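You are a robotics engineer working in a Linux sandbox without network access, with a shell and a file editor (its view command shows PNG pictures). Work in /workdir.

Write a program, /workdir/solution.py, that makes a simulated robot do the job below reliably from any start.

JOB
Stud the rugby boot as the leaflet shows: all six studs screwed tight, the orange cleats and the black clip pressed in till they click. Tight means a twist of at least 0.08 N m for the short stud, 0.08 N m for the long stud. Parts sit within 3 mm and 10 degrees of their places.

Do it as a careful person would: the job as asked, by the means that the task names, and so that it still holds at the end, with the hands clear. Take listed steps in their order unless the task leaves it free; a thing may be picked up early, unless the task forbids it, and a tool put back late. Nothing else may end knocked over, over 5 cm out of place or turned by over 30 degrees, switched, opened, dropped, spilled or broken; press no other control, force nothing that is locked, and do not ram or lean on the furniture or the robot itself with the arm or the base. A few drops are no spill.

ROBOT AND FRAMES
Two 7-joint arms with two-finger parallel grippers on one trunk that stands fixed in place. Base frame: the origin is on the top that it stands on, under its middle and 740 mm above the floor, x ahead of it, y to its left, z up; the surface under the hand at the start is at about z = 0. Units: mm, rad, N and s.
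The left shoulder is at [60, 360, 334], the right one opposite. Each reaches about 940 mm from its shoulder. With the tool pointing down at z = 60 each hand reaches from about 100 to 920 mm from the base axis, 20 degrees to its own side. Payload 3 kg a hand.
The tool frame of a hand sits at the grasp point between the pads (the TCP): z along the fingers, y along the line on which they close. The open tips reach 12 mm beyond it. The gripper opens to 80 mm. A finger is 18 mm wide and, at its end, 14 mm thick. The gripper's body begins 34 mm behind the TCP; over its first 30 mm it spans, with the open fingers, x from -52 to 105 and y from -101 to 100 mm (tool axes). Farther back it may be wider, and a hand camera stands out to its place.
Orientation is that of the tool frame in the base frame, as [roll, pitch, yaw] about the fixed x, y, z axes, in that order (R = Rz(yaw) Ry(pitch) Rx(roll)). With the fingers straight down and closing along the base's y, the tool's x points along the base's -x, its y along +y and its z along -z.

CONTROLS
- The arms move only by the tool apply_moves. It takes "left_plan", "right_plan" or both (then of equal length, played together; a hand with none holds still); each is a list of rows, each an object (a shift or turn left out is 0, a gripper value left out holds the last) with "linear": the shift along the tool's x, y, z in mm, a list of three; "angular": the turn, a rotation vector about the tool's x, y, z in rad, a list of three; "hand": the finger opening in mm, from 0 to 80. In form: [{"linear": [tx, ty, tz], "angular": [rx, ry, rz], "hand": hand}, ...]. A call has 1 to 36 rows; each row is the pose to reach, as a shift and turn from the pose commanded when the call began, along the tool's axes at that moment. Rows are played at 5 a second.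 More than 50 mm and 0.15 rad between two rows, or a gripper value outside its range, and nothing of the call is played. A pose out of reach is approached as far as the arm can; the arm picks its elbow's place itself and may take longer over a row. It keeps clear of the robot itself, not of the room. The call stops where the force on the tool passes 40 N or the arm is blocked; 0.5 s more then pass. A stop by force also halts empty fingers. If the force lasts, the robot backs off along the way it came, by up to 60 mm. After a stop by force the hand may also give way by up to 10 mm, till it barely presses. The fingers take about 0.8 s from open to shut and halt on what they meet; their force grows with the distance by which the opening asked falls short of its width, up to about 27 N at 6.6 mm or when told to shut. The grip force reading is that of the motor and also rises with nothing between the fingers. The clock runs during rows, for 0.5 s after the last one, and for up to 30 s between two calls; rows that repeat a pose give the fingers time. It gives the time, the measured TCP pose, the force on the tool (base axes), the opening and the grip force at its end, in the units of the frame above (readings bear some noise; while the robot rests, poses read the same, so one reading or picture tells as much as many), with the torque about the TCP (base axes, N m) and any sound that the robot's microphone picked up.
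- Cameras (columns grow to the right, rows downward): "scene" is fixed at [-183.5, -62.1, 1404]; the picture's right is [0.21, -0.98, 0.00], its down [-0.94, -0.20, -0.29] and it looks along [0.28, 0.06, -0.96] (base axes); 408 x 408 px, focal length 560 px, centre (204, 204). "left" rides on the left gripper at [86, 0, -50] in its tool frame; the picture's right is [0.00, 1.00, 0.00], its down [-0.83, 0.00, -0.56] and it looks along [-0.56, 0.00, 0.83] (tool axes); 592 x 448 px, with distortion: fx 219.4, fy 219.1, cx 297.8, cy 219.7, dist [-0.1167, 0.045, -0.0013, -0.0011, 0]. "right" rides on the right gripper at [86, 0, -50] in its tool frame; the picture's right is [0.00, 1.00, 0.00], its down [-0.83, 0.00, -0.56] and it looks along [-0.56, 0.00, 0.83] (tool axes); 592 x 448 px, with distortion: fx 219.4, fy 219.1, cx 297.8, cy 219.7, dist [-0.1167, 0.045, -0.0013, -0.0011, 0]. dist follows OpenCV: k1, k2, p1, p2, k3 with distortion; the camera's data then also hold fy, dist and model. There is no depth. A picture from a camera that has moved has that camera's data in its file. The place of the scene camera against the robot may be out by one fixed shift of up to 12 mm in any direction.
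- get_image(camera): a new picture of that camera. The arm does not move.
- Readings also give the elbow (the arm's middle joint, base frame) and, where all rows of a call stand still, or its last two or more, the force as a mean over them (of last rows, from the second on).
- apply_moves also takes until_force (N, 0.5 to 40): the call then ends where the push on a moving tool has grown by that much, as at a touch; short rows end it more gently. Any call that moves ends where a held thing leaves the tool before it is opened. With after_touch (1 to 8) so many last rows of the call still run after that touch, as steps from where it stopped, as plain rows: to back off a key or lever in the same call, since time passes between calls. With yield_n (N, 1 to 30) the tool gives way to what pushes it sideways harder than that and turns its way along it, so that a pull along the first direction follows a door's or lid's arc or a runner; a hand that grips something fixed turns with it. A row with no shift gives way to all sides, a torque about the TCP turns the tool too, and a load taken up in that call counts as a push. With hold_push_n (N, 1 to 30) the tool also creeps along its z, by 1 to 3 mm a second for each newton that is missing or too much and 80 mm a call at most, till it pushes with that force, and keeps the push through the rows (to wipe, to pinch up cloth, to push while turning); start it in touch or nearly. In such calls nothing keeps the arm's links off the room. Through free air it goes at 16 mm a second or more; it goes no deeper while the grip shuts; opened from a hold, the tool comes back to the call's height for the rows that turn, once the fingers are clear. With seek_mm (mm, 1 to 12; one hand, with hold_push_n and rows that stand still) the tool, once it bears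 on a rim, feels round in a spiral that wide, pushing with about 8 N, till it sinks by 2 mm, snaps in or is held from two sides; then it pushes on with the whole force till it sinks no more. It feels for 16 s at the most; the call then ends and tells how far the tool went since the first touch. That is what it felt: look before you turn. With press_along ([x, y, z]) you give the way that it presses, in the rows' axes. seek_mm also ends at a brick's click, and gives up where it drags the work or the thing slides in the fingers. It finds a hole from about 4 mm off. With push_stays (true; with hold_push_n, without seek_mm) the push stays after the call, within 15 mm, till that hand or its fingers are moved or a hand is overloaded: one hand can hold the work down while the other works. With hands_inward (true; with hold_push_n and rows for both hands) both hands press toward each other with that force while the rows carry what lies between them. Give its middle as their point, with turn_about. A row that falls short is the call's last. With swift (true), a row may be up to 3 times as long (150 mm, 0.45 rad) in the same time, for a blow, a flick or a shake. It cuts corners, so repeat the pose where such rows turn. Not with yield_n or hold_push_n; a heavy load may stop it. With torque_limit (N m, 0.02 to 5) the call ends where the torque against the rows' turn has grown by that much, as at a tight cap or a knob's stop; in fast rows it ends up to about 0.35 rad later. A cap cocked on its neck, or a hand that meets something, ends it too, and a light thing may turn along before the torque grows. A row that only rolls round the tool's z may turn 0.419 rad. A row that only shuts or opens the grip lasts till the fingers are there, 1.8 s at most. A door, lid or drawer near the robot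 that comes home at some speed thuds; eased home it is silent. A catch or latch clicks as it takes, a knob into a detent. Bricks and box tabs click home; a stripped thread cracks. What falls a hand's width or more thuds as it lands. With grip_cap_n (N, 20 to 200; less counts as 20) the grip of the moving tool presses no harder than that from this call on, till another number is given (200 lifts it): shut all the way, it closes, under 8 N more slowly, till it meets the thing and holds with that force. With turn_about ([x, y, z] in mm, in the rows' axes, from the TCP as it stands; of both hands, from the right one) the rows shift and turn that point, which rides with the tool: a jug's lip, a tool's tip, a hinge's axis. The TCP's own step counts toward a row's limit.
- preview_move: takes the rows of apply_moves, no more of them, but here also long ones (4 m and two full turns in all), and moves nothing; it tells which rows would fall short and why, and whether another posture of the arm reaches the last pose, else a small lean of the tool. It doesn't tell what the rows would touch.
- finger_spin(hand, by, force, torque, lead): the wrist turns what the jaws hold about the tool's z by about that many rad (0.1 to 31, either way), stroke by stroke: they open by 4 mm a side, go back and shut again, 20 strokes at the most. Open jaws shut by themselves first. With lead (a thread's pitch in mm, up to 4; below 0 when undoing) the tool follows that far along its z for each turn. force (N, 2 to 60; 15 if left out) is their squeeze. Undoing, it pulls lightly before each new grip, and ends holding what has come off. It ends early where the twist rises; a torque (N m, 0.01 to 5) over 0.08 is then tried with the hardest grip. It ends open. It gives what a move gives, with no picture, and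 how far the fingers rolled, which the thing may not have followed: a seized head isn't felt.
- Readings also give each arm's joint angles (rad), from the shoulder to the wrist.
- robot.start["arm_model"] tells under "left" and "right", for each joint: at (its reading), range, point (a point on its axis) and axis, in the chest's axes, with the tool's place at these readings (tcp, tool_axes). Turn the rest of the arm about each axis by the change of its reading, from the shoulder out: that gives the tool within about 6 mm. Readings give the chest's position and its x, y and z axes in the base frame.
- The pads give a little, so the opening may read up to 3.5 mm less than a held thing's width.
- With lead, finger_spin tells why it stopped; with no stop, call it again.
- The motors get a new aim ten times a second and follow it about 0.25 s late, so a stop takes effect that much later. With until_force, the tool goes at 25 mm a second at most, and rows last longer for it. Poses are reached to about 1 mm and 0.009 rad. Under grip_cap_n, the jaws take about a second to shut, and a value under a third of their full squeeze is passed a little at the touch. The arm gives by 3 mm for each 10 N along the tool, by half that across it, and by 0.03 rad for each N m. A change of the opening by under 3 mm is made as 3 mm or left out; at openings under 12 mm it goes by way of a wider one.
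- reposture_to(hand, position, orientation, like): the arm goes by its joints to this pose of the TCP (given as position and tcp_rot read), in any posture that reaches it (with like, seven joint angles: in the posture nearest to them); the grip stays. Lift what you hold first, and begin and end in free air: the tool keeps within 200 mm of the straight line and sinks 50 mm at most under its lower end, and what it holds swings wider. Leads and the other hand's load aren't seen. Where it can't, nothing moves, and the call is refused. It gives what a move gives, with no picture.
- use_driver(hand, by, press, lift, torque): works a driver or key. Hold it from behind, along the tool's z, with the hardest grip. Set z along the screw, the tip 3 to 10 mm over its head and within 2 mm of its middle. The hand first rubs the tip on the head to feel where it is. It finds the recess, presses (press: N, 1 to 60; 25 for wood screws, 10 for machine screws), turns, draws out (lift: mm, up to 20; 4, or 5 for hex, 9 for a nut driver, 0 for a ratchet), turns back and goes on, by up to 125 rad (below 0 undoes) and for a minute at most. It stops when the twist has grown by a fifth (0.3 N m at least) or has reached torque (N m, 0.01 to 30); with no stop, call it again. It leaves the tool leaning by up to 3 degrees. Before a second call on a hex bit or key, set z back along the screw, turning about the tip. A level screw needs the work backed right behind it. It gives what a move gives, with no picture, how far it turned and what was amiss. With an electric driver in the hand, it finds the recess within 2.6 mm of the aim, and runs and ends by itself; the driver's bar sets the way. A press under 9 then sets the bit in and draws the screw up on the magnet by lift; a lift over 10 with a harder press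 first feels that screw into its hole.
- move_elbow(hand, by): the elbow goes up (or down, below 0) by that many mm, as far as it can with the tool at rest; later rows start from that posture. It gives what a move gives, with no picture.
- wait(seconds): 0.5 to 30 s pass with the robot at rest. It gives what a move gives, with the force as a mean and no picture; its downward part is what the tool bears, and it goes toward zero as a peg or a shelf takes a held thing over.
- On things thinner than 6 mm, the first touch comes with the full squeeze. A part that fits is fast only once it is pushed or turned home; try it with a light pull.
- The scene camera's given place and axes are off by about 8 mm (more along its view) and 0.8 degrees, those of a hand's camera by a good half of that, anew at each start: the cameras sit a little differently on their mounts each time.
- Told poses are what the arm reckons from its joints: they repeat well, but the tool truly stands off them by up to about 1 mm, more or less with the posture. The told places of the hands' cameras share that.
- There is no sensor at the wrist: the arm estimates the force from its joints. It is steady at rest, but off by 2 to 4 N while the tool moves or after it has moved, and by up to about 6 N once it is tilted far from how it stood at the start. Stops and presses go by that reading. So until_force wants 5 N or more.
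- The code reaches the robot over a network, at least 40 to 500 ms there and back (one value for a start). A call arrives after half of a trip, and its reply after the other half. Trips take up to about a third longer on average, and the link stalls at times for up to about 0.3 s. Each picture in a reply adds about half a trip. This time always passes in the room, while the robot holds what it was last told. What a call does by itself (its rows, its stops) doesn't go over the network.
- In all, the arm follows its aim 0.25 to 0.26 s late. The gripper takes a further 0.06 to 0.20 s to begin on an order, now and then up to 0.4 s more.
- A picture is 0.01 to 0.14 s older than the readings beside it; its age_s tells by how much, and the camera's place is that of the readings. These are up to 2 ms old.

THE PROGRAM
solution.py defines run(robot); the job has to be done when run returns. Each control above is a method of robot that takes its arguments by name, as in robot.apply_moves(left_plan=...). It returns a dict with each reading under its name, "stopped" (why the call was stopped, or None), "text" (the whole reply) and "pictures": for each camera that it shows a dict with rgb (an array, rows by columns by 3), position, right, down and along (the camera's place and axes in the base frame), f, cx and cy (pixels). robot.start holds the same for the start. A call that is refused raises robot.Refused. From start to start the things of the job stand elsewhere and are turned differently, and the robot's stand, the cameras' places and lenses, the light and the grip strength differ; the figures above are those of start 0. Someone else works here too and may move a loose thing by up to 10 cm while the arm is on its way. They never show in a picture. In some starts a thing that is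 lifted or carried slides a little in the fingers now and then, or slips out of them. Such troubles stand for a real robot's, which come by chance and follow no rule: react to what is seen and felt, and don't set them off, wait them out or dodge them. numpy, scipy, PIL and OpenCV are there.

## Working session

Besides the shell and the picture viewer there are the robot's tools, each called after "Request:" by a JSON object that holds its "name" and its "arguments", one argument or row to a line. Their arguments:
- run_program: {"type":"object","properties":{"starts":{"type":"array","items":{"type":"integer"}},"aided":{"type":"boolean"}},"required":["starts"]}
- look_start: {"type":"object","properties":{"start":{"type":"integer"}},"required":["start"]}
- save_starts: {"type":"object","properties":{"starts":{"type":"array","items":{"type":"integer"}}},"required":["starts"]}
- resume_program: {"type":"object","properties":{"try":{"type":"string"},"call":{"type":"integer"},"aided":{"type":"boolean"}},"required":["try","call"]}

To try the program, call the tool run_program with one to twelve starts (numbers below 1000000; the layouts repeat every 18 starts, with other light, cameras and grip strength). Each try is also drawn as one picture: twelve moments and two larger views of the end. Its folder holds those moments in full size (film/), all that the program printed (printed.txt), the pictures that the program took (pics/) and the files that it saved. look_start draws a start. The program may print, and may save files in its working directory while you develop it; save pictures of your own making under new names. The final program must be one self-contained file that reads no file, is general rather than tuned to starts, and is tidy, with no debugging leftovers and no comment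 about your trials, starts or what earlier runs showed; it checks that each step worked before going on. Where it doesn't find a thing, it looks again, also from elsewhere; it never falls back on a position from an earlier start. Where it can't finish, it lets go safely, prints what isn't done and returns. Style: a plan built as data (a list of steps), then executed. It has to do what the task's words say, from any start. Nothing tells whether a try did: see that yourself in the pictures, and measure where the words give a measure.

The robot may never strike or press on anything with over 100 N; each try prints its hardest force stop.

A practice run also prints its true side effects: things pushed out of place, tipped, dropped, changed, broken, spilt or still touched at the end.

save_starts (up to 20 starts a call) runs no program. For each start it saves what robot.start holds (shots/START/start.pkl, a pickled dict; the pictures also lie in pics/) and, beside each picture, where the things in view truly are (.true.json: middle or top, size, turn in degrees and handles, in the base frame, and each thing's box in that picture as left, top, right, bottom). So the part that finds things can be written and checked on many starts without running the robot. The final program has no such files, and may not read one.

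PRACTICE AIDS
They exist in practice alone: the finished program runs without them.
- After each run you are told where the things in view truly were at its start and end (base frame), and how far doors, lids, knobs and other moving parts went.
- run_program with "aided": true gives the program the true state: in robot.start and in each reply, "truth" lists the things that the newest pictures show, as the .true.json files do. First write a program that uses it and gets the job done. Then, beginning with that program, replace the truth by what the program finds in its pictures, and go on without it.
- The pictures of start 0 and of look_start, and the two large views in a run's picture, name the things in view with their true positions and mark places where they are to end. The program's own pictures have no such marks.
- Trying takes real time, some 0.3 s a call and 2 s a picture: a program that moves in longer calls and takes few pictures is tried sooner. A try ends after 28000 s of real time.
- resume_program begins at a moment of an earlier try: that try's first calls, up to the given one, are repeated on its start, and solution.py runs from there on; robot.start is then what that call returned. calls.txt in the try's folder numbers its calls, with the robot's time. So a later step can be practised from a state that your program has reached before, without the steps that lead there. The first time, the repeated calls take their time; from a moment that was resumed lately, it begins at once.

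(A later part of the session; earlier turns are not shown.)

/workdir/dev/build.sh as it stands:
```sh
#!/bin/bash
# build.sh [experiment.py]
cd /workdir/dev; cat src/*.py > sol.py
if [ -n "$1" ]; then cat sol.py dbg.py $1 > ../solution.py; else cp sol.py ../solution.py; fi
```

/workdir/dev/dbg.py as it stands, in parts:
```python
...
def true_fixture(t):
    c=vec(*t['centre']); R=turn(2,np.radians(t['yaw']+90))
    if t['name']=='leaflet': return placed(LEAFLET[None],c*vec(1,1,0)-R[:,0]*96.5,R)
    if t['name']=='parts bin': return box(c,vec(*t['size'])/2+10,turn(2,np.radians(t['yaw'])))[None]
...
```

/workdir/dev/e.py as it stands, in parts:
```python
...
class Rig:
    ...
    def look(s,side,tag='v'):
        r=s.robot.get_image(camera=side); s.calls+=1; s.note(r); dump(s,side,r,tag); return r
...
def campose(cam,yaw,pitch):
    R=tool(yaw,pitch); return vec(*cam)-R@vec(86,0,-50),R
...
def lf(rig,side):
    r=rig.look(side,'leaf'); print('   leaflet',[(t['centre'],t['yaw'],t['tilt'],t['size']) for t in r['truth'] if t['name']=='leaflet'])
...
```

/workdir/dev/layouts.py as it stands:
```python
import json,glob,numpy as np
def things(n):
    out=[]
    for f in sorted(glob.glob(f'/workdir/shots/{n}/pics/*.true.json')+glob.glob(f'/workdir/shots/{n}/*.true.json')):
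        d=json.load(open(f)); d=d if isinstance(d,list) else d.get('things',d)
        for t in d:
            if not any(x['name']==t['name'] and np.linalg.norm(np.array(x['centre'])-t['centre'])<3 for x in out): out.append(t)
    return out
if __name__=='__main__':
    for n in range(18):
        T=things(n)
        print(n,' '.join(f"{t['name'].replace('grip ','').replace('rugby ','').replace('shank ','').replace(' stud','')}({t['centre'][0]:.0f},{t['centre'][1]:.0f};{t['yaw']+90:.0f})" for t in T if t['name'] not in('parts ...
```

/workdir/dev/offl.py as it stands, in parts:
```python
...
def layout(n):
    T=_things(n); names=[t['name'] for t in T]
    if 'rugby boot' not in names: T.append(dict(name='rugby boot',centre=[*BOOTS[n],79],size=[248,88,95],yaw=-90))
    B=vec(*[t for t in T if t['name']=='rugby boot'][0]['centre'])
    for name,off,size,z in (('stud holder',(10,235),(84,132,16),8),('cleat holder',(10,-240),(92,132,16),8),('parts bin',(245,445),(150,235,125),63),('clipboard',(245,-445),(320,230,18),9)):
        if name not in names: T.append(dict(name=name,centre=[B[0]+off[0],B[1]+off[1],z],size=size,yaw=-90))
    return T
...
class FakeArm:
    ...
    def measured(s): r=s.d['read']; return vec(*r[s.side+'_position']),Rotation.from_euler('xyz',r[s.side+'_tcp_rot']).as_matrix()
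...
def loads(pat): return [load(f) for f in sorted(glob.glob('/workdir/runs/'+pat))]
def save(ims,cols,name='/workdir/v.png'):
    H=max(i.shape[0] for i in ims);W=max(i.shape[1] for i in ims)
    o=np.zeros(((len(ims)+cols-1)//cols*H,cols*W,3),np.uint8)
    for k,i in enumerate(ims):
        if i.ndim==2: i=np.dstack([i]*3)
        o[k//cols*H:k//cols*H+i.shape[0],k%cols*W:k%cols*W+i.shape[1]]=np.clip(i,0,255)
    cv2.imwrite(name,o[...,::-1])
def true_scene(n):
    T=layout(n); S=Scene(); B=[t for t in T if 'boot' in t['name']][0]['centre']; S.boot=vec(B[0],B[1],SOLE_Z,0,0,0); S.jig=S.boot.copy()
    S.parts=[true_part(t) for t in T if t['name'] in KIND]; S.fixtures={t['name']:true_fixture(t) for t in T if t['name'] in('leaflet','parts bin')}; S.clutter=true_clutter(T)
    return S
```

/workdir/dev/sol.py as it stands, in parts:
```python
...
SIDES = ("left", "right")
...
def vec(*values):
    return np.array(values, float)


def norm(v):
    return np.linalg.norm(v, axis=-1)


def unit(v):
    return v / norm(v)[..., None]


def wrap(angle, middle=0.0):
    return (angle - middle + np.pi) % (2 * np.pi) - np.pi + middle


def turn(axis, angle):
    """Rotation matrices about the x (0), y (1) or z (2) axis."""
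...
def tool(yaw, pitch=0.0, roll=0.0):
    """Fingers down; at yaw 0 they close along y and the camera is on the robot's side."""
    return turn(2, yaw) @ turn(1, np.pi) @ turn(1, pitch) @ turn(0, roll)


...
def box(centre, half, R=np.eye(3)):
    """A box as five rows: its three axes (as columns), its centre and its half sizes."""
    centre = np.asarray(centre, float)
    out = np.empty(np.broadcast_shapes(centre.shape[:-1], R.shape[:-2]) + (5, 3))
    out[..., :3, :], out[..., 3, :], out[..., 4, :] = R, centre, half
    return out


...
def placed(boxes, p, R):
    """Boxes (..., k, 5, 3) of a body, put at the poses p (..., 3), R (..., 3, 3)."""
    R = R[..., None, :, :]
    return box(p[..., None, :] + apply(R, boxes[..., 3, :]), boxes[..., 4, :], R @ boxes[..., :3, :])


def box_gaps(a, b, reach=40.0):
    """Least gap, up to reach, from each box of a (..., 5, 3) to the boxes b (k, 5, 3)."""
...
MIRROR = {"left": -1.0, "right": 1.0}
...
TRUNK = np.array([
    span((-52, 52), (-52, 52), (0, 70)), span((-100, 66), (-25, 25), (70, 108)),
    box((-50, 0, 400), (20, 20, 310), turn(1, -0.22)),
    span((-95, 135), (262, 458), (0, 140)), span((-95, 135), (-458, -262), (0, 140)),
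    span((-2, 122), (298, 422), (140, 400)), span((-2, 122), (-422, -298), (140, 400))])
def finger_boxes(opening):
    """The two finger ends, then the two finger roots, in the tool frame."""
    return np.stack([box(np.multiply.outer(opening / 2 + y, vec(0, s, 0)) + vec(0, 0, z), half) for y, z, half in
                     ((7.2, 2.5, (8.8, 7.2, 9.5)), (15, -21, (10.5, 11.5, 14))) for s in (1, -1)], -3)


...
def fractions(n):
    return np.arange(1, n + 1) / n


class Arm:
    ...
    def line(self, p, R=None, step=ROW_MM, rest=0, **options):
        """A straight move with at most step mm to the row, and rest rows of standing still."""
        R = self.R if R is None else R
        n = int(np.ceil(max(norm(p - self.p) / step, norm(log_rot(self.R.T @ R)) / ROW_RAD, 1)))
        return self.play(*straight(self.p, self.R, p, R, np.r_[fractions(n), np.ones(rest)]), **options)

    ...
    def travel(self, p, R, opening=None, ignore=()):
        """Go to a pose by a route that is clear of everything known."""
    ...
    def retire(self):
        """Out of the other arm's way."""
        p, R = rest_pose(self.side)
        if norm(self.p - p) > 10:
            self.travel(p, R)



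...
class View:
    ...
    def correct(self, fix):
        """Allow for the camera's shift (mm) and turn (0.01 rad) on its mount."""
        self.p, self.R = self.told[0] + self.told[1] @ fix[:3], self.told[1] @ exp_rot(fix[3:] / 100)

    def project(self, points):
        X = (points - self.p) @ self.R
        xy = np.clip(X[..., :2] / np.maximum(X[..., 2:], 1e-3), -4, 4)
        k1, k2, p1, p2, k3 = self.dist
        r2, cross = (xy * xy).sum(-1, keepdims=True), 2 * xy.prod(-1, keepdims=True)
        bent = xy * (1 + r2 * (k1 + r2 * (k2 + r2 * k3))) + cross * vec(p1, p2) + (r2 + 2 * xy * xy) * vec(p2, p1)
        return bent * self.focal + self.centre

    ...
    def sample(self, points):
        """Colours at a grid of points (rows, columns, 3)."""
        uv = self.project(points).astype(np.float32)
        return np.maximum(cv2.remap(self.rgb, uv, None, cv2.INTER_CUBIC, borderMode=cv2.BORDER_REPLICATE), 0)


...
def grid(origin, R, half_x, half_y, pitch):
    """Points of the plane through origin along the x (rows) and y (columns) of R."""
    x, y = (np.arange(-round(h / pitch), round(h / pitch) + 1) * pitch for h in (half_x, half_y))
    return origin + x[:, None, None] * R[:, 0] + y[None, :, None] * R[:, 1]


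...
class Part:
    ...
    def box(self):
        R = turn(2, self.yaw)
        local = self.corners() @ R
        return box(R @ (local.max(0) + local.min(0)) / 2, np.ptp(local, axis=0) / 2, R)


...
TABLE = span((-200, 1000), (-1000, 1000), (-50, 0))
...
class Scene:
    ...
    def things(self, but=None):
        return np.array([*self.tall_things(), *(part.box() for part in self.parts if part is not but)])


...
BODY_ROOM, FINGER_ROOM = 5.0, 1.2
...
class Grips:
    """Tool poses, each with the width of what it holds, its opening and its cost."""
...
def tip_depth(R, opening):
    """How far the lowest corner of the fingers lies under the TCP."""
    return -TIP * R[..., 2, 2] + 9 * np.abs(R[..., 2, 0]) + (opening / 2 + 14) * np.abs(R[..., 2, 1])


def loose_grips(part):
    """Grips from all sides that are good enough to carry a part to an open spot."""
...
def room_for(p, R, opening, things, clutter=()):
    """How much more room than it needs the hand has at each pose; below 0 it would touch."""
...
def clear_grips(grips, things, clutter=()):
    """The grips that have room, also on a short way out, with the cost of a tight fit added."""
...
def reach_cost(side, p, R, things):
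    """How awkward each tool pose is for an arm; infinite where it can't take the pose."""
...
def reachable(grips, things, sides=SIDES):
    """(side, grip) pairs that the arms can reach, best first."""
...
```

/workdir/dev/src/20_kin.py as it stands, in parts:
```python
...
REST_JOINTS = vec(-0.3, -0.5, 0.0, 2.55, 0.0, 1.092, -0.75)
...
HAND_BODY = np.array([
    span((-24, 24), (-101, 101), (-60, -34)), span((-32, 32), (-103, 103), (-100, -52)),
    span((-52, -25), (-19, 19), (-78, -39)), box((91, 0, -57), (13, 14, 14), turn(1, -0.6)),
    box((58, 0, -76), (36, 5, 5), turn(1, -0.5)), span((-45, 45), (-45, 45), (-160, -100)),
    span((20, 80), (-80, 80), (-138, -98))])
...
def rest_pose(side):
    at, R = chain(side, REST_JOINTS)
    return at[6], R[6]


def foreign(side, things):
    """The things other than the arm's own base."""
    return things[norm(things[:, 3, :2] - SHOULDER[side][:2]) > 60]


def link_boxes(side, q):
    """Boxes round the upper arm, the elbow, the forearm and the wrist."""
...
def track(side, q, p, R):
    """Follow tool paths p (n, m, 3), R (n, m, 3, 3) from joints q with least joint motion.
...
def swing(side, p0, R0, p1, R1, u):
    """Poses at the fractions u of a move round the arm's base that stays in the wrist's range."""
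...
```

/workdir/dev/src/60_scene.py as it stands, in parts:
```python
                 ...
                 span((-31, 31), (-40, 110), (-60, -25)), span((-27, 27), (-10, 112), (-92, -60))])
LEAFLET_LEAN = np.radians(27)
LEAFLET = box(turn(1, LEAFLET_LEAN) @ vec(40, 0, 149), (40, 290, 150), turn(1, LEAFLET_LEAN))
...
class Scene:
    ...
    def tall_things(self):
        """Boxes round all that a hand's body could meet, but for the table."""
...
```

Request:
{"name": "run_program", "arguments": {
  "starts": [4],
  "aided": true
}}

```text
start 4: the program ran to its end; ended at 17 s after 16 calls; force stops 0; side effects: none; picture: runs/017_start4/film.png
truly, at the start (base frame, mm): long stud middle [269.0, 46.0, 8.0], turned 121.0 degrees; long stud middle [245.0, -13.0, 8.0], turned 58.0 degrees; short stud middle [278.0, 239.0, 8.0], turned -116.0 degrees; short stud middle [474.0, 89.0, 8.0], turned -94.0 degrees; short stud middle [440.0, 12.0, 8.0], turned -123.0 degrees; short stud middle [387.0, 306.0, 8.0], turned -27.0 degrees; grip cleat middle [477.0, -216.0, 6.0], turned -136.0 degrees; grip cleat middle [266.0, -201.0, 6.0], turned 52.0 degrees; grip cleat middle [449.0, -39.0, 6.0], turned -142.0 degrees; grip cleat middle [174.0, -70.0, 6.0], turned 149.0 degrees; shank clip middle [237.0, -86.0, 8.0], turned 30.0 degrees; parts bin middle [601.0, 395.0, 63.0], turned -87.0 degrees; leaflet middle [619.0, -25.0, 133.0], turned -91.0 degrees; stud holder middle [366.0, 185.0, 8.0], turned -90.0 degrees; cleat holder middle [366.0, -290.0, 8.0], turned -90.0 degrees
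truly, at the end (base frame, mm): long stud middle [269.0, 46.0, 8.0], turned 121.0 degrees; long stud middle [245.0, -13.0, 8.0], turned 58.0 degrees; short stud middle [278.0, 239.0, 8.0], turned -116.0 degrees; short stud middle [474.0, 89.0, 8.0], turned -94.0 degrees; short stud middle [440.0, 12.0, 8.0], turned -123.0 degrees; short stud middle [387.0, 306.0, 8.0], turned -27.0 degrees; grip cleat middle [477.0, -216.0, 6.0], turned -136.0 degrees; grip cleat middle [266.0, -201.0, 6.0], turned 52.0 degrees; grip cleat middle [449.0, -39.0, 6.0], turned -142.0 degrees; grip cleat middle [174.0, -70.0, 6.0], turned 149.0 degrees; shank clip middle [237.0, -86.0, 8.0], turned 30.0 degrees; rugby boot middle [356.0, -50.0, 79.0], turned -90.0 degrees; leaflet middle [654.0, -25.0, 133.0], turned -90.0 degrees; stud holder middle [366.0, 185.0, 8.0], turned -90.0 degrees; cleat holder middle [366.0, -290.0, 8.0], turned -90.0 degrees; parts bin middle [601.0, 395.0, 63.0], turned -87.0 degrees
right p=[559.8 -24.7 129.9] gap=0.0 F=[0.2 0.8 3.7] t=7.2
tip None right p=[590.  -24.4 132.5] gap=0.0 F=[-2.6  0.3  7.3] t=9.9
   leaflet [([631.0, -25.0, 133.0], -91.0, 0, [420.0, 193.0, 265.0])]
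tip None right p=[599.  -24.1 132.2] gap=0.0 F=[-2.5  1.   8.2] t=11.6
   leaflet [([640.0, -25.0, 133.0], -91.0, 0, [420.0, 193.0, 265.0])]
tip None right p=[609.9 -24.7 131.6] gap=0.0 F=[-1.6 -0.7  6.2] t=13.2
   leaflet [([651.0, -25.0, 133.0], -91.0, 0, [420.0, 193.0, 265.0])]
   reply 11 apply_moves ['stopped in row 4 (right hand): the force on the tool changed by as much as was asked; the commanded pose now l']
tip stopped in row 4 (right hand): the force on the tool changed by as much as was asked; the commanded pose now lies on the row's line, as far along as the tool got right p=[614.  -25.6 133.8] gap=0.0 F=[-3.9  0.   5.9] t=15.1
   leaflet [([654.0, -25.0, 133.0], -90.0, 0, [420.0, 193.0, 265.0])]
   leaflet [([654.0, -25.0, 133.0], -90.0, 0, [420.0, 193.0, 265.0])]
```

```bash
cd /workdir/dev; ./build.sh; cat > t_x.py <<'E'
exec(open('/workdir/dev/offl.py').read())
v=loads('015_start4/0006*')[0]; v.correct(vec(1.99,4.72,1.35,-0.18,0.68,-0.03)); print(v.p)
R=np.stack([vec(0,0,-1),vec(1,0,0),vec(0,-1,0)],1)
g=grid(vec(620,-233,140),R,150,130,0.4)
im=v.sample(g)
def px(x,z): return int((x-490)/0.4),int((290-z)/0.4)
for lam,c in ((27,(255,0,0)),(30,(0,0,255))):
    for z in range(0,265,12): cv2.circle(im,px(619-96.5-3.7+z*np.tan(np.radians(lam)),z),1,c,-1)
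save([im],1)
E
python3 t_x.py
```

```text
[ 637.62 -395.8   203.35]
```

View /workdir/v.png

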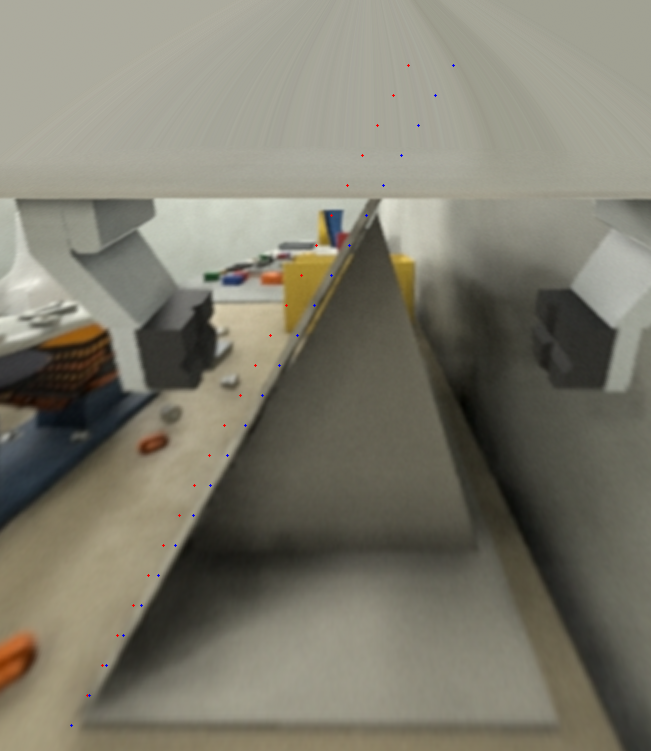

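```bash
cd /workdir/dev
python3 - <<'E'
import re
p='src/60_scene.py'; s=open(p).read(); s=s.replace("np.radians(27)","np.radians(29)"); open(p,'w').write(s)
p='src/20_kin.py'; s=open(p).read(); s=s.replace("box((91, 0, -57), (13, 14, 14), turn(1, -0.6))","box((91, 0, -58), (11, 13, 12), turn(1, -0.6))"); open(p,'w').write(s)
E
./build.sh; cat > t_x.py <<'E'
exec(open('/workdir/dev/offl.py').read())
import glob
V=loads('015_start4/0006*')+loads('015_start4/0016*')+loads('014_start4/*')+loads('008_start4/*right*')
fix=vec(1.99,4.72,1.35,-0.18,0.68,-0.03)
def draw(v,boxes,s=3):
    im=cv2.resize(v.rgb,None,fx=s,fy=s,interpolation=cv2.INTER_CUBIC).clip(0,255).astype(np.uint8)
    for b in boxes:
        for ax in range(3):
            for s1 in(-1,1):
                for s2 in(-1,1):
                    c=np.zeros((9,3)); c[:,ax]=np.linspace(-1,1,9); c[:,(ax+1)%3]=s1; c[:,(ax+2)%3]=s2
                    uv=v.project(b[3]+(c*b[4])@b[:3].T)
                    cv2.polylines(im,[((uv+.5)*s).astype(np.int32)],False,(0,255,0),1)
    return im
S=true_scene(4); bx=S.tall_things()[-9:]
for v in V: v.correct(fix); print(v.f[-30:],v.p)
a=draw(V[0],bx,5)[900:1900,2000:2960]; b=draw(V[1],bx,4)[1000:1700,700:1800]
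save([a,b],2)
E
python3 t_x.py
```

```text
Traceback (most recent call last):
  File "/workdir/dev/t_x.py", line 3, in <module>
    V=loads('015_start4/0006*')+loads('015_start4/0016*')+loads('014_start4/*')+loads('008_start4/*right*')
                                                          ~~~~~^^^^^^^^^^^^^^^^
  File "<string>", line 22, in loads
  File "<string>", line 19, in load
_pickle.UnpicklingError: could not find MARK
```

View /workdir/v.png

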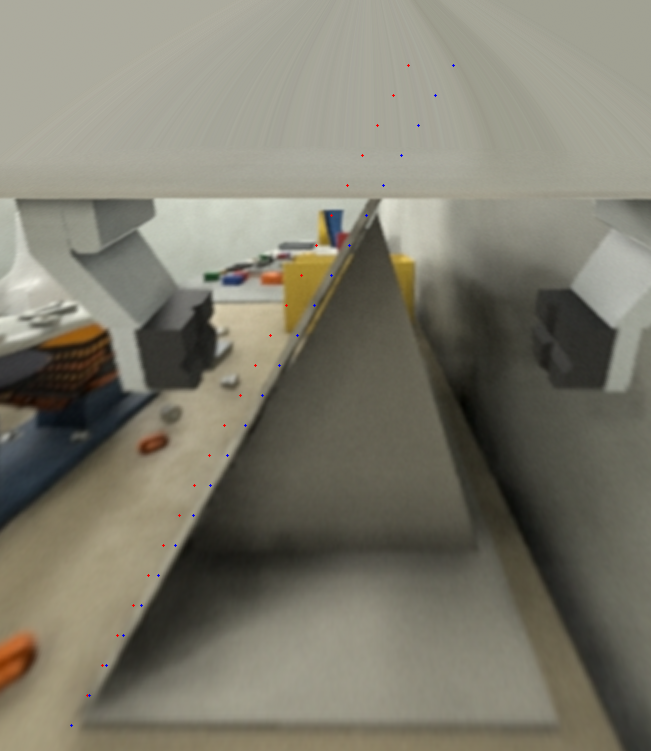

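```bash
cd /workdir/dev; cat > t_block2.py <<'E'
exec(open('/workdir/dev/offl.py').read())
def wide(part):
    askew,pitch,roll,shift=(v.ravel() for v in np.meshgrid(np.radians(np.arange(0,360,7.5)),np.arange(-0.85,0.61,0.07),(0,-0.2,0.2),(0,-5,5)))
    R=tool(part.yaw+askew,pitch,roll); spare=8
    corners=part.corners(); across=R[:,:,1]@corners.T; width=np.ptp(across,axis=1)
    ends=[np.exp(2*(side-side.max(1,keepdims=True))) for side in (across,-across)]
    middle=sum(end@corners/end.sum(1,keepdims=True) for end in ends)/2
    p=middle-6*R[:,:,2]+shift[:,None]*unit(R[:,:,0]*vec(1,1,0))
    p[:,2]=np.maximum(p[:,2],part.floor+2+tip_depth(R,width+spare))
    g=Grips(p,R,width,width+spare,2*np.abs(pitch)+3*np.abs(roll)+np.abs(shift)*.3); g.info=np.c_[np.degrees(wrap(part.yaw+askew)),np.degrees(askew),pitch,roll,shift]; return g
for n in range(18):
    T=layout(n); S=true_scene(n); lf=[t for t in T if t['name']=='leaflet'][0]
    rel=lf['centre'][0]-S.boot[0]; lf['centre'][0]+=min(298-rel,42); lf['yaw']=-90; S.fixtures['leaflet']=true_fixture(lf)
    print(n,'boot',S.boot[:2])
    for part in S.parts:
        th=S.things(part); cl=S.clutter[norm(S.clutter-part.xy)<55]
        g0=loose_grips(part)
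        g=clear_grips(g0,th,cl); r=reachable(g,th)
        if r: continue
        g0=wide(part); info=g0.info; del g0.info
        room=room_for(g0.p,g0.R,g0.opening,th)+BODY_ROOM
        k=np.argsort(-room)[:300]; rc=np.array([reach_cost(s,g0.p[k],g0.R[k],th) for s in SIDES]); ok=np.isfinite(rc).any(0)
        print(f"    {part.kind:10s} rel {part.xy-S.boot[:2]} abs {part.xy} floor {part.floor} foot {np.degrees(part.yaw):5.0f} clear {len(g)} best gap {room.max():5.1f} {info[k[0]]}", f"reach gap {room[k[ok.argmax()]]:.1f} {info[k[ok.argmax()]]} {rc[:,ok.argmax()]}" if ok.any() else 'UNREACH')
E
time python3 t_block2.py
```

```text
0 boot [256. -50.]
    short stud rel [-71. -40.] abs [185. -90.] floor 0 foot   -47 clear 0 best gap   5.1 [ 5.5 52.5 -0.5 -0.2  5. ] reach gap -0.5 [-17.    30.    -0.36   0.     5.  ] [ inf 1.29]
1 boot [ 306. -100.]
    cleat      rel [-96. -84.] abs [ 210. -184.] floor 0 foot   143 clear 4 best gap  14.8 [  0.5  217.5   -0.22   0.2    5.  ] reach gap 9.3 [ -7.   210.    -0.15   0.2    5.  ] [1.41  inf]
2 boot [356. -50.]
3 boot [356.  50.]
4 boot [356. -50.]
5 boot [356. 150.]
6 boot [356.  50.]
    clip       rel [  60. -123.] abs [416. -73.] floor 0 foot   177 clear 0 best gap  11.3 [-175.5    7.5   -0.5    0.2    5. ] reach gap 11.3 [-175.5    7.5   -0.5    0.2    5. ] [0. 0.]
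7 boot [356. 150.]
    cleat      rel [-42.  76.] abs [314. 226.] floor 12 foot   -31 clear 0 best gap   3.3 [-1.   30.   -0.64  0.    5.  ] reach gap -6.9 [ 6.5 37.5 -0.5  0.2  5. ] [ inf 1.43]
8 boot [306.   0.]
9 boot [306.   0.]
10 boot [356. 150.]
11 boot [356.  50.]
    short stud rel [-72. 114.] abs [284. 164.] floor 0 foot    -8 clear 34 best gap  17.6 [-53.   315.    -0.43  -0.2    5.  ] reach gap 16.3 [14.5  22.5  -0.43  0.2   5.  ] [ inf 1.43]
12 boot [356.  50.]
    cleat      rel [  51. -272.] abs [ 407. -222.] floor 0 foot   -26 clear 0 best gap  40.0 [101.5  127.5   -0.01   0.     5.  ] reach gap 40.0 [101.5  127.5   -0.01   0.     5.  ] [0.   0.05]
    cleat      rel [  43. -193.] abs [ 399. -143.] floor 0 foot    95 clear 0 best gap  32.1 [117.5   22.5   -0.15   0.     5.  ] reach gap 32.1 [117.5   22.5   -0.15   0.     5.  ] [0. 0.]
13 boot [356.  50.]
14 boot [356. -50.]
    cleat      rel [-57.  29.] abs [299. -21.] floor 0 foot   -40 clear 0 best gap   9.0 [ 5.  45.  -0.5  0.2  5. ] reach gap 4.6 [ 5.   45.   -0.43  0.2   5.  ] [0.41  inf]
15 boot [256.   0.]
    long stud  rel [-98.   5.] abs [158.   5.] floor 0 foot   245 clear 0 best gap   2.5 [-17.5   97.5   -0.01   0.2    5.  ] reach gap -1.5 [-17.5   97.5   -0.08   0.2    5.  ] [0.73  inf]
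    short stud rel [ 16. 151.] abs [272. 151.] floor 0 foot   131 clear 0 best gap   9.2 [-146.5   82.5   -0.5   -0.2    5. ] reach gap 9.2 [-146.5   82.5   -0.5   -0.2    5. ] [0.31 0.  ]
16 boot [356.  50.]
    cleat      rel [-69.  59.] abs [287. 109.] floor 0 foot    15 clear 13 best gap  16.1 [-15.   330.    -0.43  -0.2    5.  ] reach gap 16.1 [-15.   330.    -0.43  -0.2    5.  ] [1.14  inf]
17 boot [356.   0.]
    short stud rel [ 71. 194.] abs [427. 194.] floor 0 foot    36 clear 0 best gap  39.8 [-129.    195.     -0.15    0.      5.  ] reach gap 39.8 [-129.    195.     -0.15    0.      5.  ] [0. 0.]
real	0m54.583s
user	0m52.467s
sys	0m3.600s
```

```bash
cd /workdir/dev; cat > t_x.py <<'E'
exec(open('/workdir/dev/offl.py').read())
for n in (12,17,15,7): print(n,[(t['name'],t['centre'],t['size'],t['yaw']) for t in _things(n) if 'holder' in t['name'] or 'clipb' in t['name']])
def why(n,p,R):
    S=true_scene(n); th=S.tall_things()
    for side in SIDES:
        q,_=track(side,REST_JOINTS,*swing(side,*rest_pose(side),p[None],R[None],fractions(6)))
        q,room=track(side,q[:,-1],p[None,None],R[None,None]); lb=link_boxes(side,q[:,0])[0]; f=foreign(side,th)
        G=np.array([box_gaps(lb,b[None]) for b in f]); i,j=np.unravel_index(G.argmin(),G.shape)
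        print(n,side,q[0,0],room,'link',j,'thing',f[i,3],G.min().round(1), 'hand', box_gaps(placed(HAND_BODY,p,R),np.array([*th,TABLE])))
why(0,vec(177,-90,14),tool(0.1,-0.5,-0.2)); why(0,vec(177,-90,14),tool(0.0,-0.45,0))
why(7,vec(306,226,26),tool(0,-0.64)); why(15,vec(153,5,14),tool(-0.3,0,0.2)); why(14,vec(291,-21,13),tool(0.1,-0.5,0.2))
E
python3 t_x.py; grep -n "TRUNK" -A4 src/20_kin.py | head; ls ../shots/0 ../shots/0/pics
```

```text
12 [('stud holder', [366.0, 285.0, 8.0], [84.0, 132.0, 16.0], -90.0), ('clipboard', [601.0, -395.0, 9.0], [228.0, 320.0, 18.0], -176.0)]
17 [('cleat holder', [366.0, -240.0, 8.0], [92.0, 132.0, 16.0], -90.0), ('clipboard', [601.0, -445.0, 9.0], [228.0, 320.0, 18.0], -176.0)]
15 [('cleat holder', [266.0, -240.0, 8.0], [92.0, 132.0, 16.0], -90.0), ('stud holder', [266.0, 235.0, 8.0], [84.0, 132.0, 16.0], -90.0)]
7 [('stud holder', [366.0, 385.0, 8.0], [84.0, 132.0, 16.0], -90.0)]
0 left [ 0.68  0.71  0.75  2.23 -1.23  1.07  2.51] [-0.44] link 4 thing [-50.   0. 400.] 3.0 hand [14.13 18.45  8.9   3.03 18.07 32.95  2.35]
0 right [-0.86 -0.79  2.52  3.04  0.14 -0.72  1.57] [-0.15] link 2 thing [-50.   0. 400.] -11.1 hand [14.13 18.45  8.9   3.03 18.07 32.95  2.35]
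0 left [ 0.55  0.68  0.79  2.35 -1.54  0.88  2.59] [-0.51] link 4 thing [-50.   0. 400.] 20.9 hand [ 32.18  29.8    9.12  11.13  25.01  20.   -15.  ]
0 right [-0.74 -0.6   2.39  2.99  0.19 -0.25  1.55] [0.05] link 2 thing [-50.   0. 400.] 13.8 hand [ 32.18  29.8    9.12  11.13  25.01  20.   -15.  ]
7 left [-1.28 -1.04  2.4   3.1   0.02 -0.94  1.45] [-0.37] link 1 thing [-50.   0. 400.] -55.0 hand [13.86 12.39  0.58  3.88 17.52 38.63 24.42]
7 right [ 0.76  0.86  0.59  1.84 -1.51  0.99  2.32] [-0.24] link 5 thing [ 60. 360. 270.] 24.2 hand [13.86 12.39  0.58  3.88 17.52 38.63 24.42]
15 left [ 0.83  0.44  0.48  2.82  0.32 -0.26  0.63] [0.21] link 4 thing [-50.   0. 400.] -7.9 hand [15.26  5.75  6.8   2.61 12.6   4.78 10.92]
15 right [ 0.56  0.47  0.61  2.58 -0.68  0.46  2.1 ] [-0.02] link 4 thing [-50.   0. 400.] 29.4 hand [15.26  5.75  6.8   2.61 12.6   4.78 10.92]
14 left [-1.1  -0.79  2.33  2.66 -0.15 -0.36  1.66] [0.21] link 1 thing [-50.   0. 400.] -5.9 hand [13.13 19.08  7.54  2.03 17.07 31.32 40.  ]
14 right [ 0.07  0.69  0.93  2.51 -1.7   1.02  2.37] [-0.29] link 0 thing [ 0.  0. 35.] 40.0 hand [13.13 19.08  7.54  2.03 17.07 31.32 40.  ]
15:TRUNK = np.array([
16-    span((-52, 52), (-52, 52), (0, 70)), span((-100, 66), (-25, 25), (70, 108)),
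17-    box((-50, 0, 400), (20, 20, 310), turn(1, -0.22)),
18-    span((-95, 135), (262, 458), (0, 140)), span((-95, 135), (-458, -262), (0, 140)),
19-    span((-2, 122), (298, 422), (140, 400)), span((-2, 122), (-422, -298), (140, 400))])
../shots/0:
pics
start.pkl

../shots/0/pics:
000_left.json
000_left.png
000_left.true.json
000_right.json
000_right.png
000_right.true.json
000_scene.json
000_scene.png
000_scene.true.json
```

```bash
cd /workdir/dev; ls ../runs/005_start0 ../runs/007_start7 ../runs/006_start4 | head -80; python3 -c "
import cv2,numpy as np
im=[cv2.resize(cv2.imread(f'/workdir/shots/{n}/pics/000_scene.png'),None,fx=1.6,fy=1.6,interpolation=cv2.INTER_CUBIC) for n in (12,17)]
cv2.imwrite('/workdir/v.png',np.hstack(im))"
```

```text
../runs/005_start0:
boot_003_right.pkl
boot_005_right.pkl
boot_007_right.pkl
boot_009_right.pkl
boot_011_right.pkl
boot_013_right.pkl
boot_015_right.pkl
boot_017_right.pkl
boot_019_right.pkl
calls.txt
film
film.png
held_036_right.pkl
held_038_right.pkl
held_041_left.pkl
held_043_left.pkl
held_045_left.pkl
pics
printed.txt
solution.py
stud_025_right.pkl
stud_027_right.pkl
stud_032_right.pkl
stud_034_right.pkl

../runs/006_start4:
calls.txt
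film
film.png
pics
printed.txt
solution.py

../runs/007_start7:
0003_survey_right.pkl
0005_survey_right.pkl
0007_survey_right.pkl
0009_calib_right.pkl
0011_calib_right.pkl
0013_calib_right.pkl
0015_calib_right.pkl
0018_survey_left.pkl
0020_survey_left.pkl
0022_survey_left.pkl
0024_calib_left.pkl
0026_calib_left.pkl
0028_calib_left.pkl
0031_close_left.pkl
0033_close_left.pkl
0035_close_left.pkl
0038_close_left.pkl
0041_close_right.pkl
0043_close_right.pkl
0047_close_left.pkl
calls.txt
film
film.png
pics
printed.txt
solution.py
```

View /workdir/v.png

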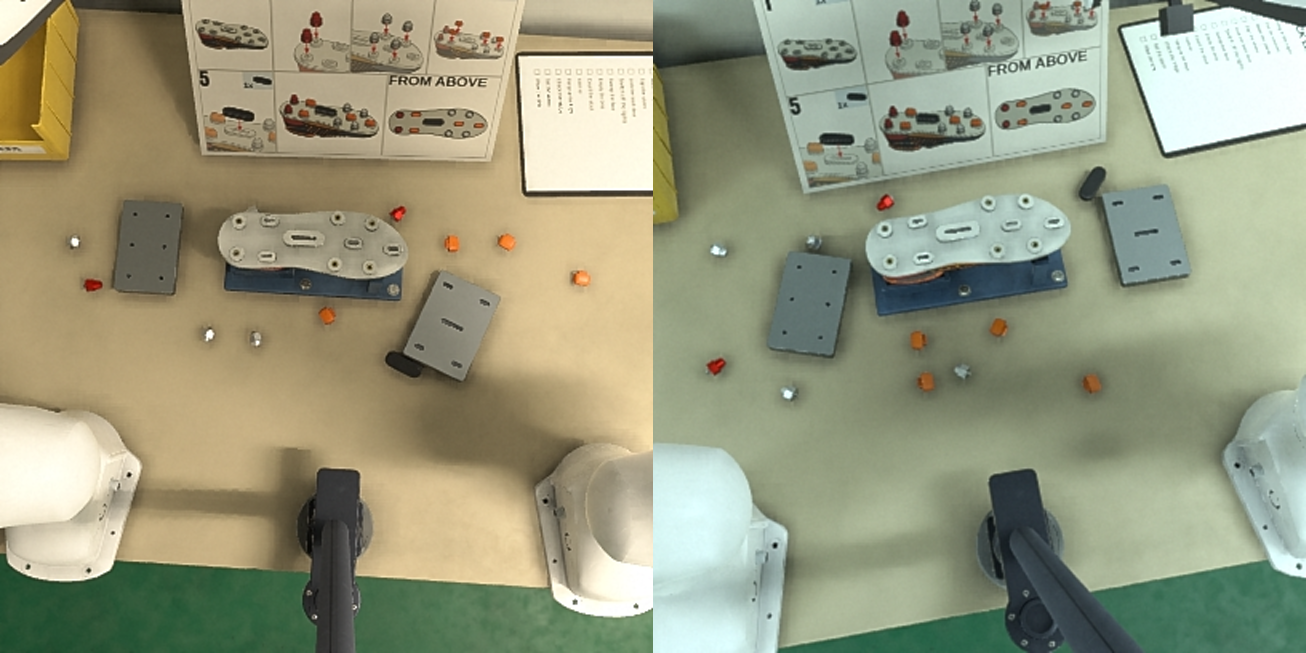

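```bash
cd /workdir/dev; cat > e_geo.py <<'E'
def run(robot):
    rig=Rig(robot); L,A=rig.arms['left'],rig.arms['right']
    def go(a,cam,yaw,pitch,tag):
        try: a.travel(*campose(cam,yaw,pitch)); a.line(a.p,rest=1); rig.look(a.side,tag)
        except Trouble as e: print(e)
    L.retire(); A.retire()
    B=vec(356,-50,0)
    go(A,B+(0,-300,140),np.pi/2,-0.5,'toe'); go(A,B+(60,-280,130),np.pi/2+.2,-0.5,'toe'); go(A,B+(-60,-280,130),np.pi/2-.2,-0.5,'toe')
    go(A,(150,-230,190),np.pi*0.7,-0.3,'trunk'); go(A,(230,-60,200),np.pi*0.95,-0.3,'trunk')
    A.retire()
    go(L,B+(0,300,140),-np.pi/2,-0.5,'heel'); go(L,B+(-60,280,130),-np.pi/2+.2,-0.5,'heel'); go(L,B+(-190,50,190),0,-0.3,'side')
    L.retire()
    # the hands look at each other
    for a,b in ((A,L),(L,A)):
        s=MIRROR[a.side]
        b.travel(vec(400,s*130,250),tool(0))
        go(a,(400,-s*170,400),s*np.pi/2,-0.7,'hand')
        b.travel(vec(400,s*130,250),tool(-s*np.pi/2)); rig.look(a.side,'hand')
        a.retire(); b.retire()
E
cat th.py truthrig.py e_geo.py > e.py; ./build.sh e.py
```

```text
(no output)
```

Request:
{"name": "run_program", "arguments": {
  "starts": [4],
  "aided": true
}}

```text
start 4: the program ran to its end; ended at 72 s after 54 calls; force stops 0; side effects: none; picture: runs/018_start4/film.png
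truly, at the start (base frame, mm): long stud middle [269.0, 46.0, 8.0], turned 121.0 degrees; long stud middle [245.0, -13.0, 8.0], turned 58.0 degrees; short stud middle [278.0, 239.0, 8.0], turned -116.0 degrees; short stud middle [474.0, 89.0, 8.0], turned -94.0 degrees; short stud middle [440.0, 12.0, 8.0], turned -123.0 degrees; short stud middle [387.0, 306.0, 8.0], turned -27.0 degrees; grip cleat middle [477.0, -216.0, 6.0], turned -136.0 degrees; grip cleat middle [266.0, -201.0, 6.0], turned 52.0 degrees; grip cleat middle [449.0, -39.0, 6.0], turned -142.0 degrees; grip cleat middle [174.0, -70.0, 6.0], turned 149.0 degrees; shank clip middle [237.0, -86.0, 8.0], turned 30.0 degrees; parts bin middle [601.0, 395.0, 63.0], turned -87.0 degrees; leaflet middle [619.0, -25.0, 133.0], turned -91.0 degrees; stud holder middle [366.0, 185.0, 8.0], turned -90.0 degrees; cleat holder middle [366.0, -290.0, 8.0], turned -90.0 degrees
truly, at the end (base frame, mm): long stud middle [269.0, 46.0, 8.0], turned 121.0 degrees; long stud middle [245.0, -13.0, 8.0], turned 58.0 degrees; short stud middle [278.0, 239.0, 8.0], turned -116.0 degrees; short stud middle [474.0, 89.0, 8.0], turned -94.0 degrees; short stud middle [440.0, 12.0, 8.0], turned -123.0 degrees; short stud middle [387.0, 306.0, 8.0], turned -27.0 degrees; grip cleat middle [477.0, -216.0, 6.0], turned -136.0 degrees; grip cleat middle [266.0, -201.0, 6.0], turned 52.0 degrees; grip cleat middle [449.0, -39.0, 6.0], turned -142.0 degrees; grip cleat middle [174.0, -70.0, 6.0], turned 149.0 degrees; shank clip middle [237.0, -86.0, 8.0], turned 30.0 degrees; parts bin middle [601.0, 395.0, 63.0], turned -87.0 degrees; clipboard middle [601.0, -495.0, 9.0], turned -176.0 degrees; cleat holder middle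 [366.0, -290.0, 8.0], turned -90.0 degrees; stud holder middle [366.0, 185.0, 8.0], turned -90.0 degrees
no clear route for the right hand to [ 356. -251.  137.]
no clear route for the right hand to [ 316. -233.  127.]
no clear route for the right hand to [  93. -152.  168.]
```

```bash
cd /workdir/dev; ./build.sh; cat >> offl.py <<'E'
def draw(v,boxes,s=3,col=(0,255,0),im=None):
    if im is None: im=np.ascontiguousarray(cv2.resize(v.rgb,None,fx=s,fy=s,interpolation=cv2.INTER_CUBIC).clip(0,255).astype(np.uint8))
    for b in boxes:
        for ax in range(3):
            for s1 in(-1,1):
                for s2 in(-1,1):
                    c=np.zeros((9,3)); c[:,ax]=np.linspace(-1,1,9); c[:,(ax+1)%3]=s1; c[:,(ax+2)%3]=s2
                    uv=v.project(b[3]+(c*b[4])@b[:3].T)
                    cv2.polylines(im,[((uv+.5)*s).astype(np.int32)],False,col,1)
    return im
def crop(v,im,pt,s,h):
    c=((v.project(pt)+.5)*s).astype(int); im=np.pad(im,((h,h),(h,h),(0,0))); return im[max(c[1],0):c[1]+2*h,max(c[0],0):c[0]+2*h]
E
cat > t_x.py <<'E'
exec(open('/workdir/dev/offl.py').read())
V=loads('018_start4/*.pkl'); fix=vec(1.99,4.72,1.35,-0.18,0.68,-0.03)
S=true_scene(4); bx=S.tall_things()[-9:]; ims=[]; hs=[]
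for v in V:
    if 'right' in v.f: v.correct(fix)
    print(v.f[-30:],v.p)
    if 'hand' in v.f:
        o='left' if 'right' in v.f else 'right'; p,R=FakeArm(v.d,o).measured()
        hs.append(crop(v,draw(v,placed(np.vstack([HAND_BODY,finger_boxes(80.)]),p,R),2.5),p-R[:,2]*80,2.5,290))
    elif 'trunk' in v.f: ims.append(crop(v,draw(v,TRUNK[:3],2.5),vec(20,0,70),2.5,290))
    else: ims.append(crop(v,draw(v,bx,3.5),vec(356,-50,70),3.5,290))
save(ims,3); save(hs,2,'/workdir/v2.png')
E
python3 t_x.py
```

```text
/018_start4/0005_toe_right.pkl [ 412.29 -326.88  134.57]
18_start4/0008_trunk_right.pkl [225.54 -61.93 202.95]
/018_start4/0012_heel_left.pkl [354.8 250.3 139.9]
/018_start4/0015_heel_left.pkl [295.1 230.4 129.1]
/018_start4/0018_side_left.pkl [164.9   0.  189.6]
018_start4/0023_hand_right.pkl [ 397.32 -167.32  404.38]
018_start4/0025_hand_right.pkl [ 397.32 -167.32  404.38]
/018_start4/0031_hand_left.pkl [399.1 170.8 400. ]
/018_start4/0033_hand_left.pkl [399.1 170.9 400. ]
```

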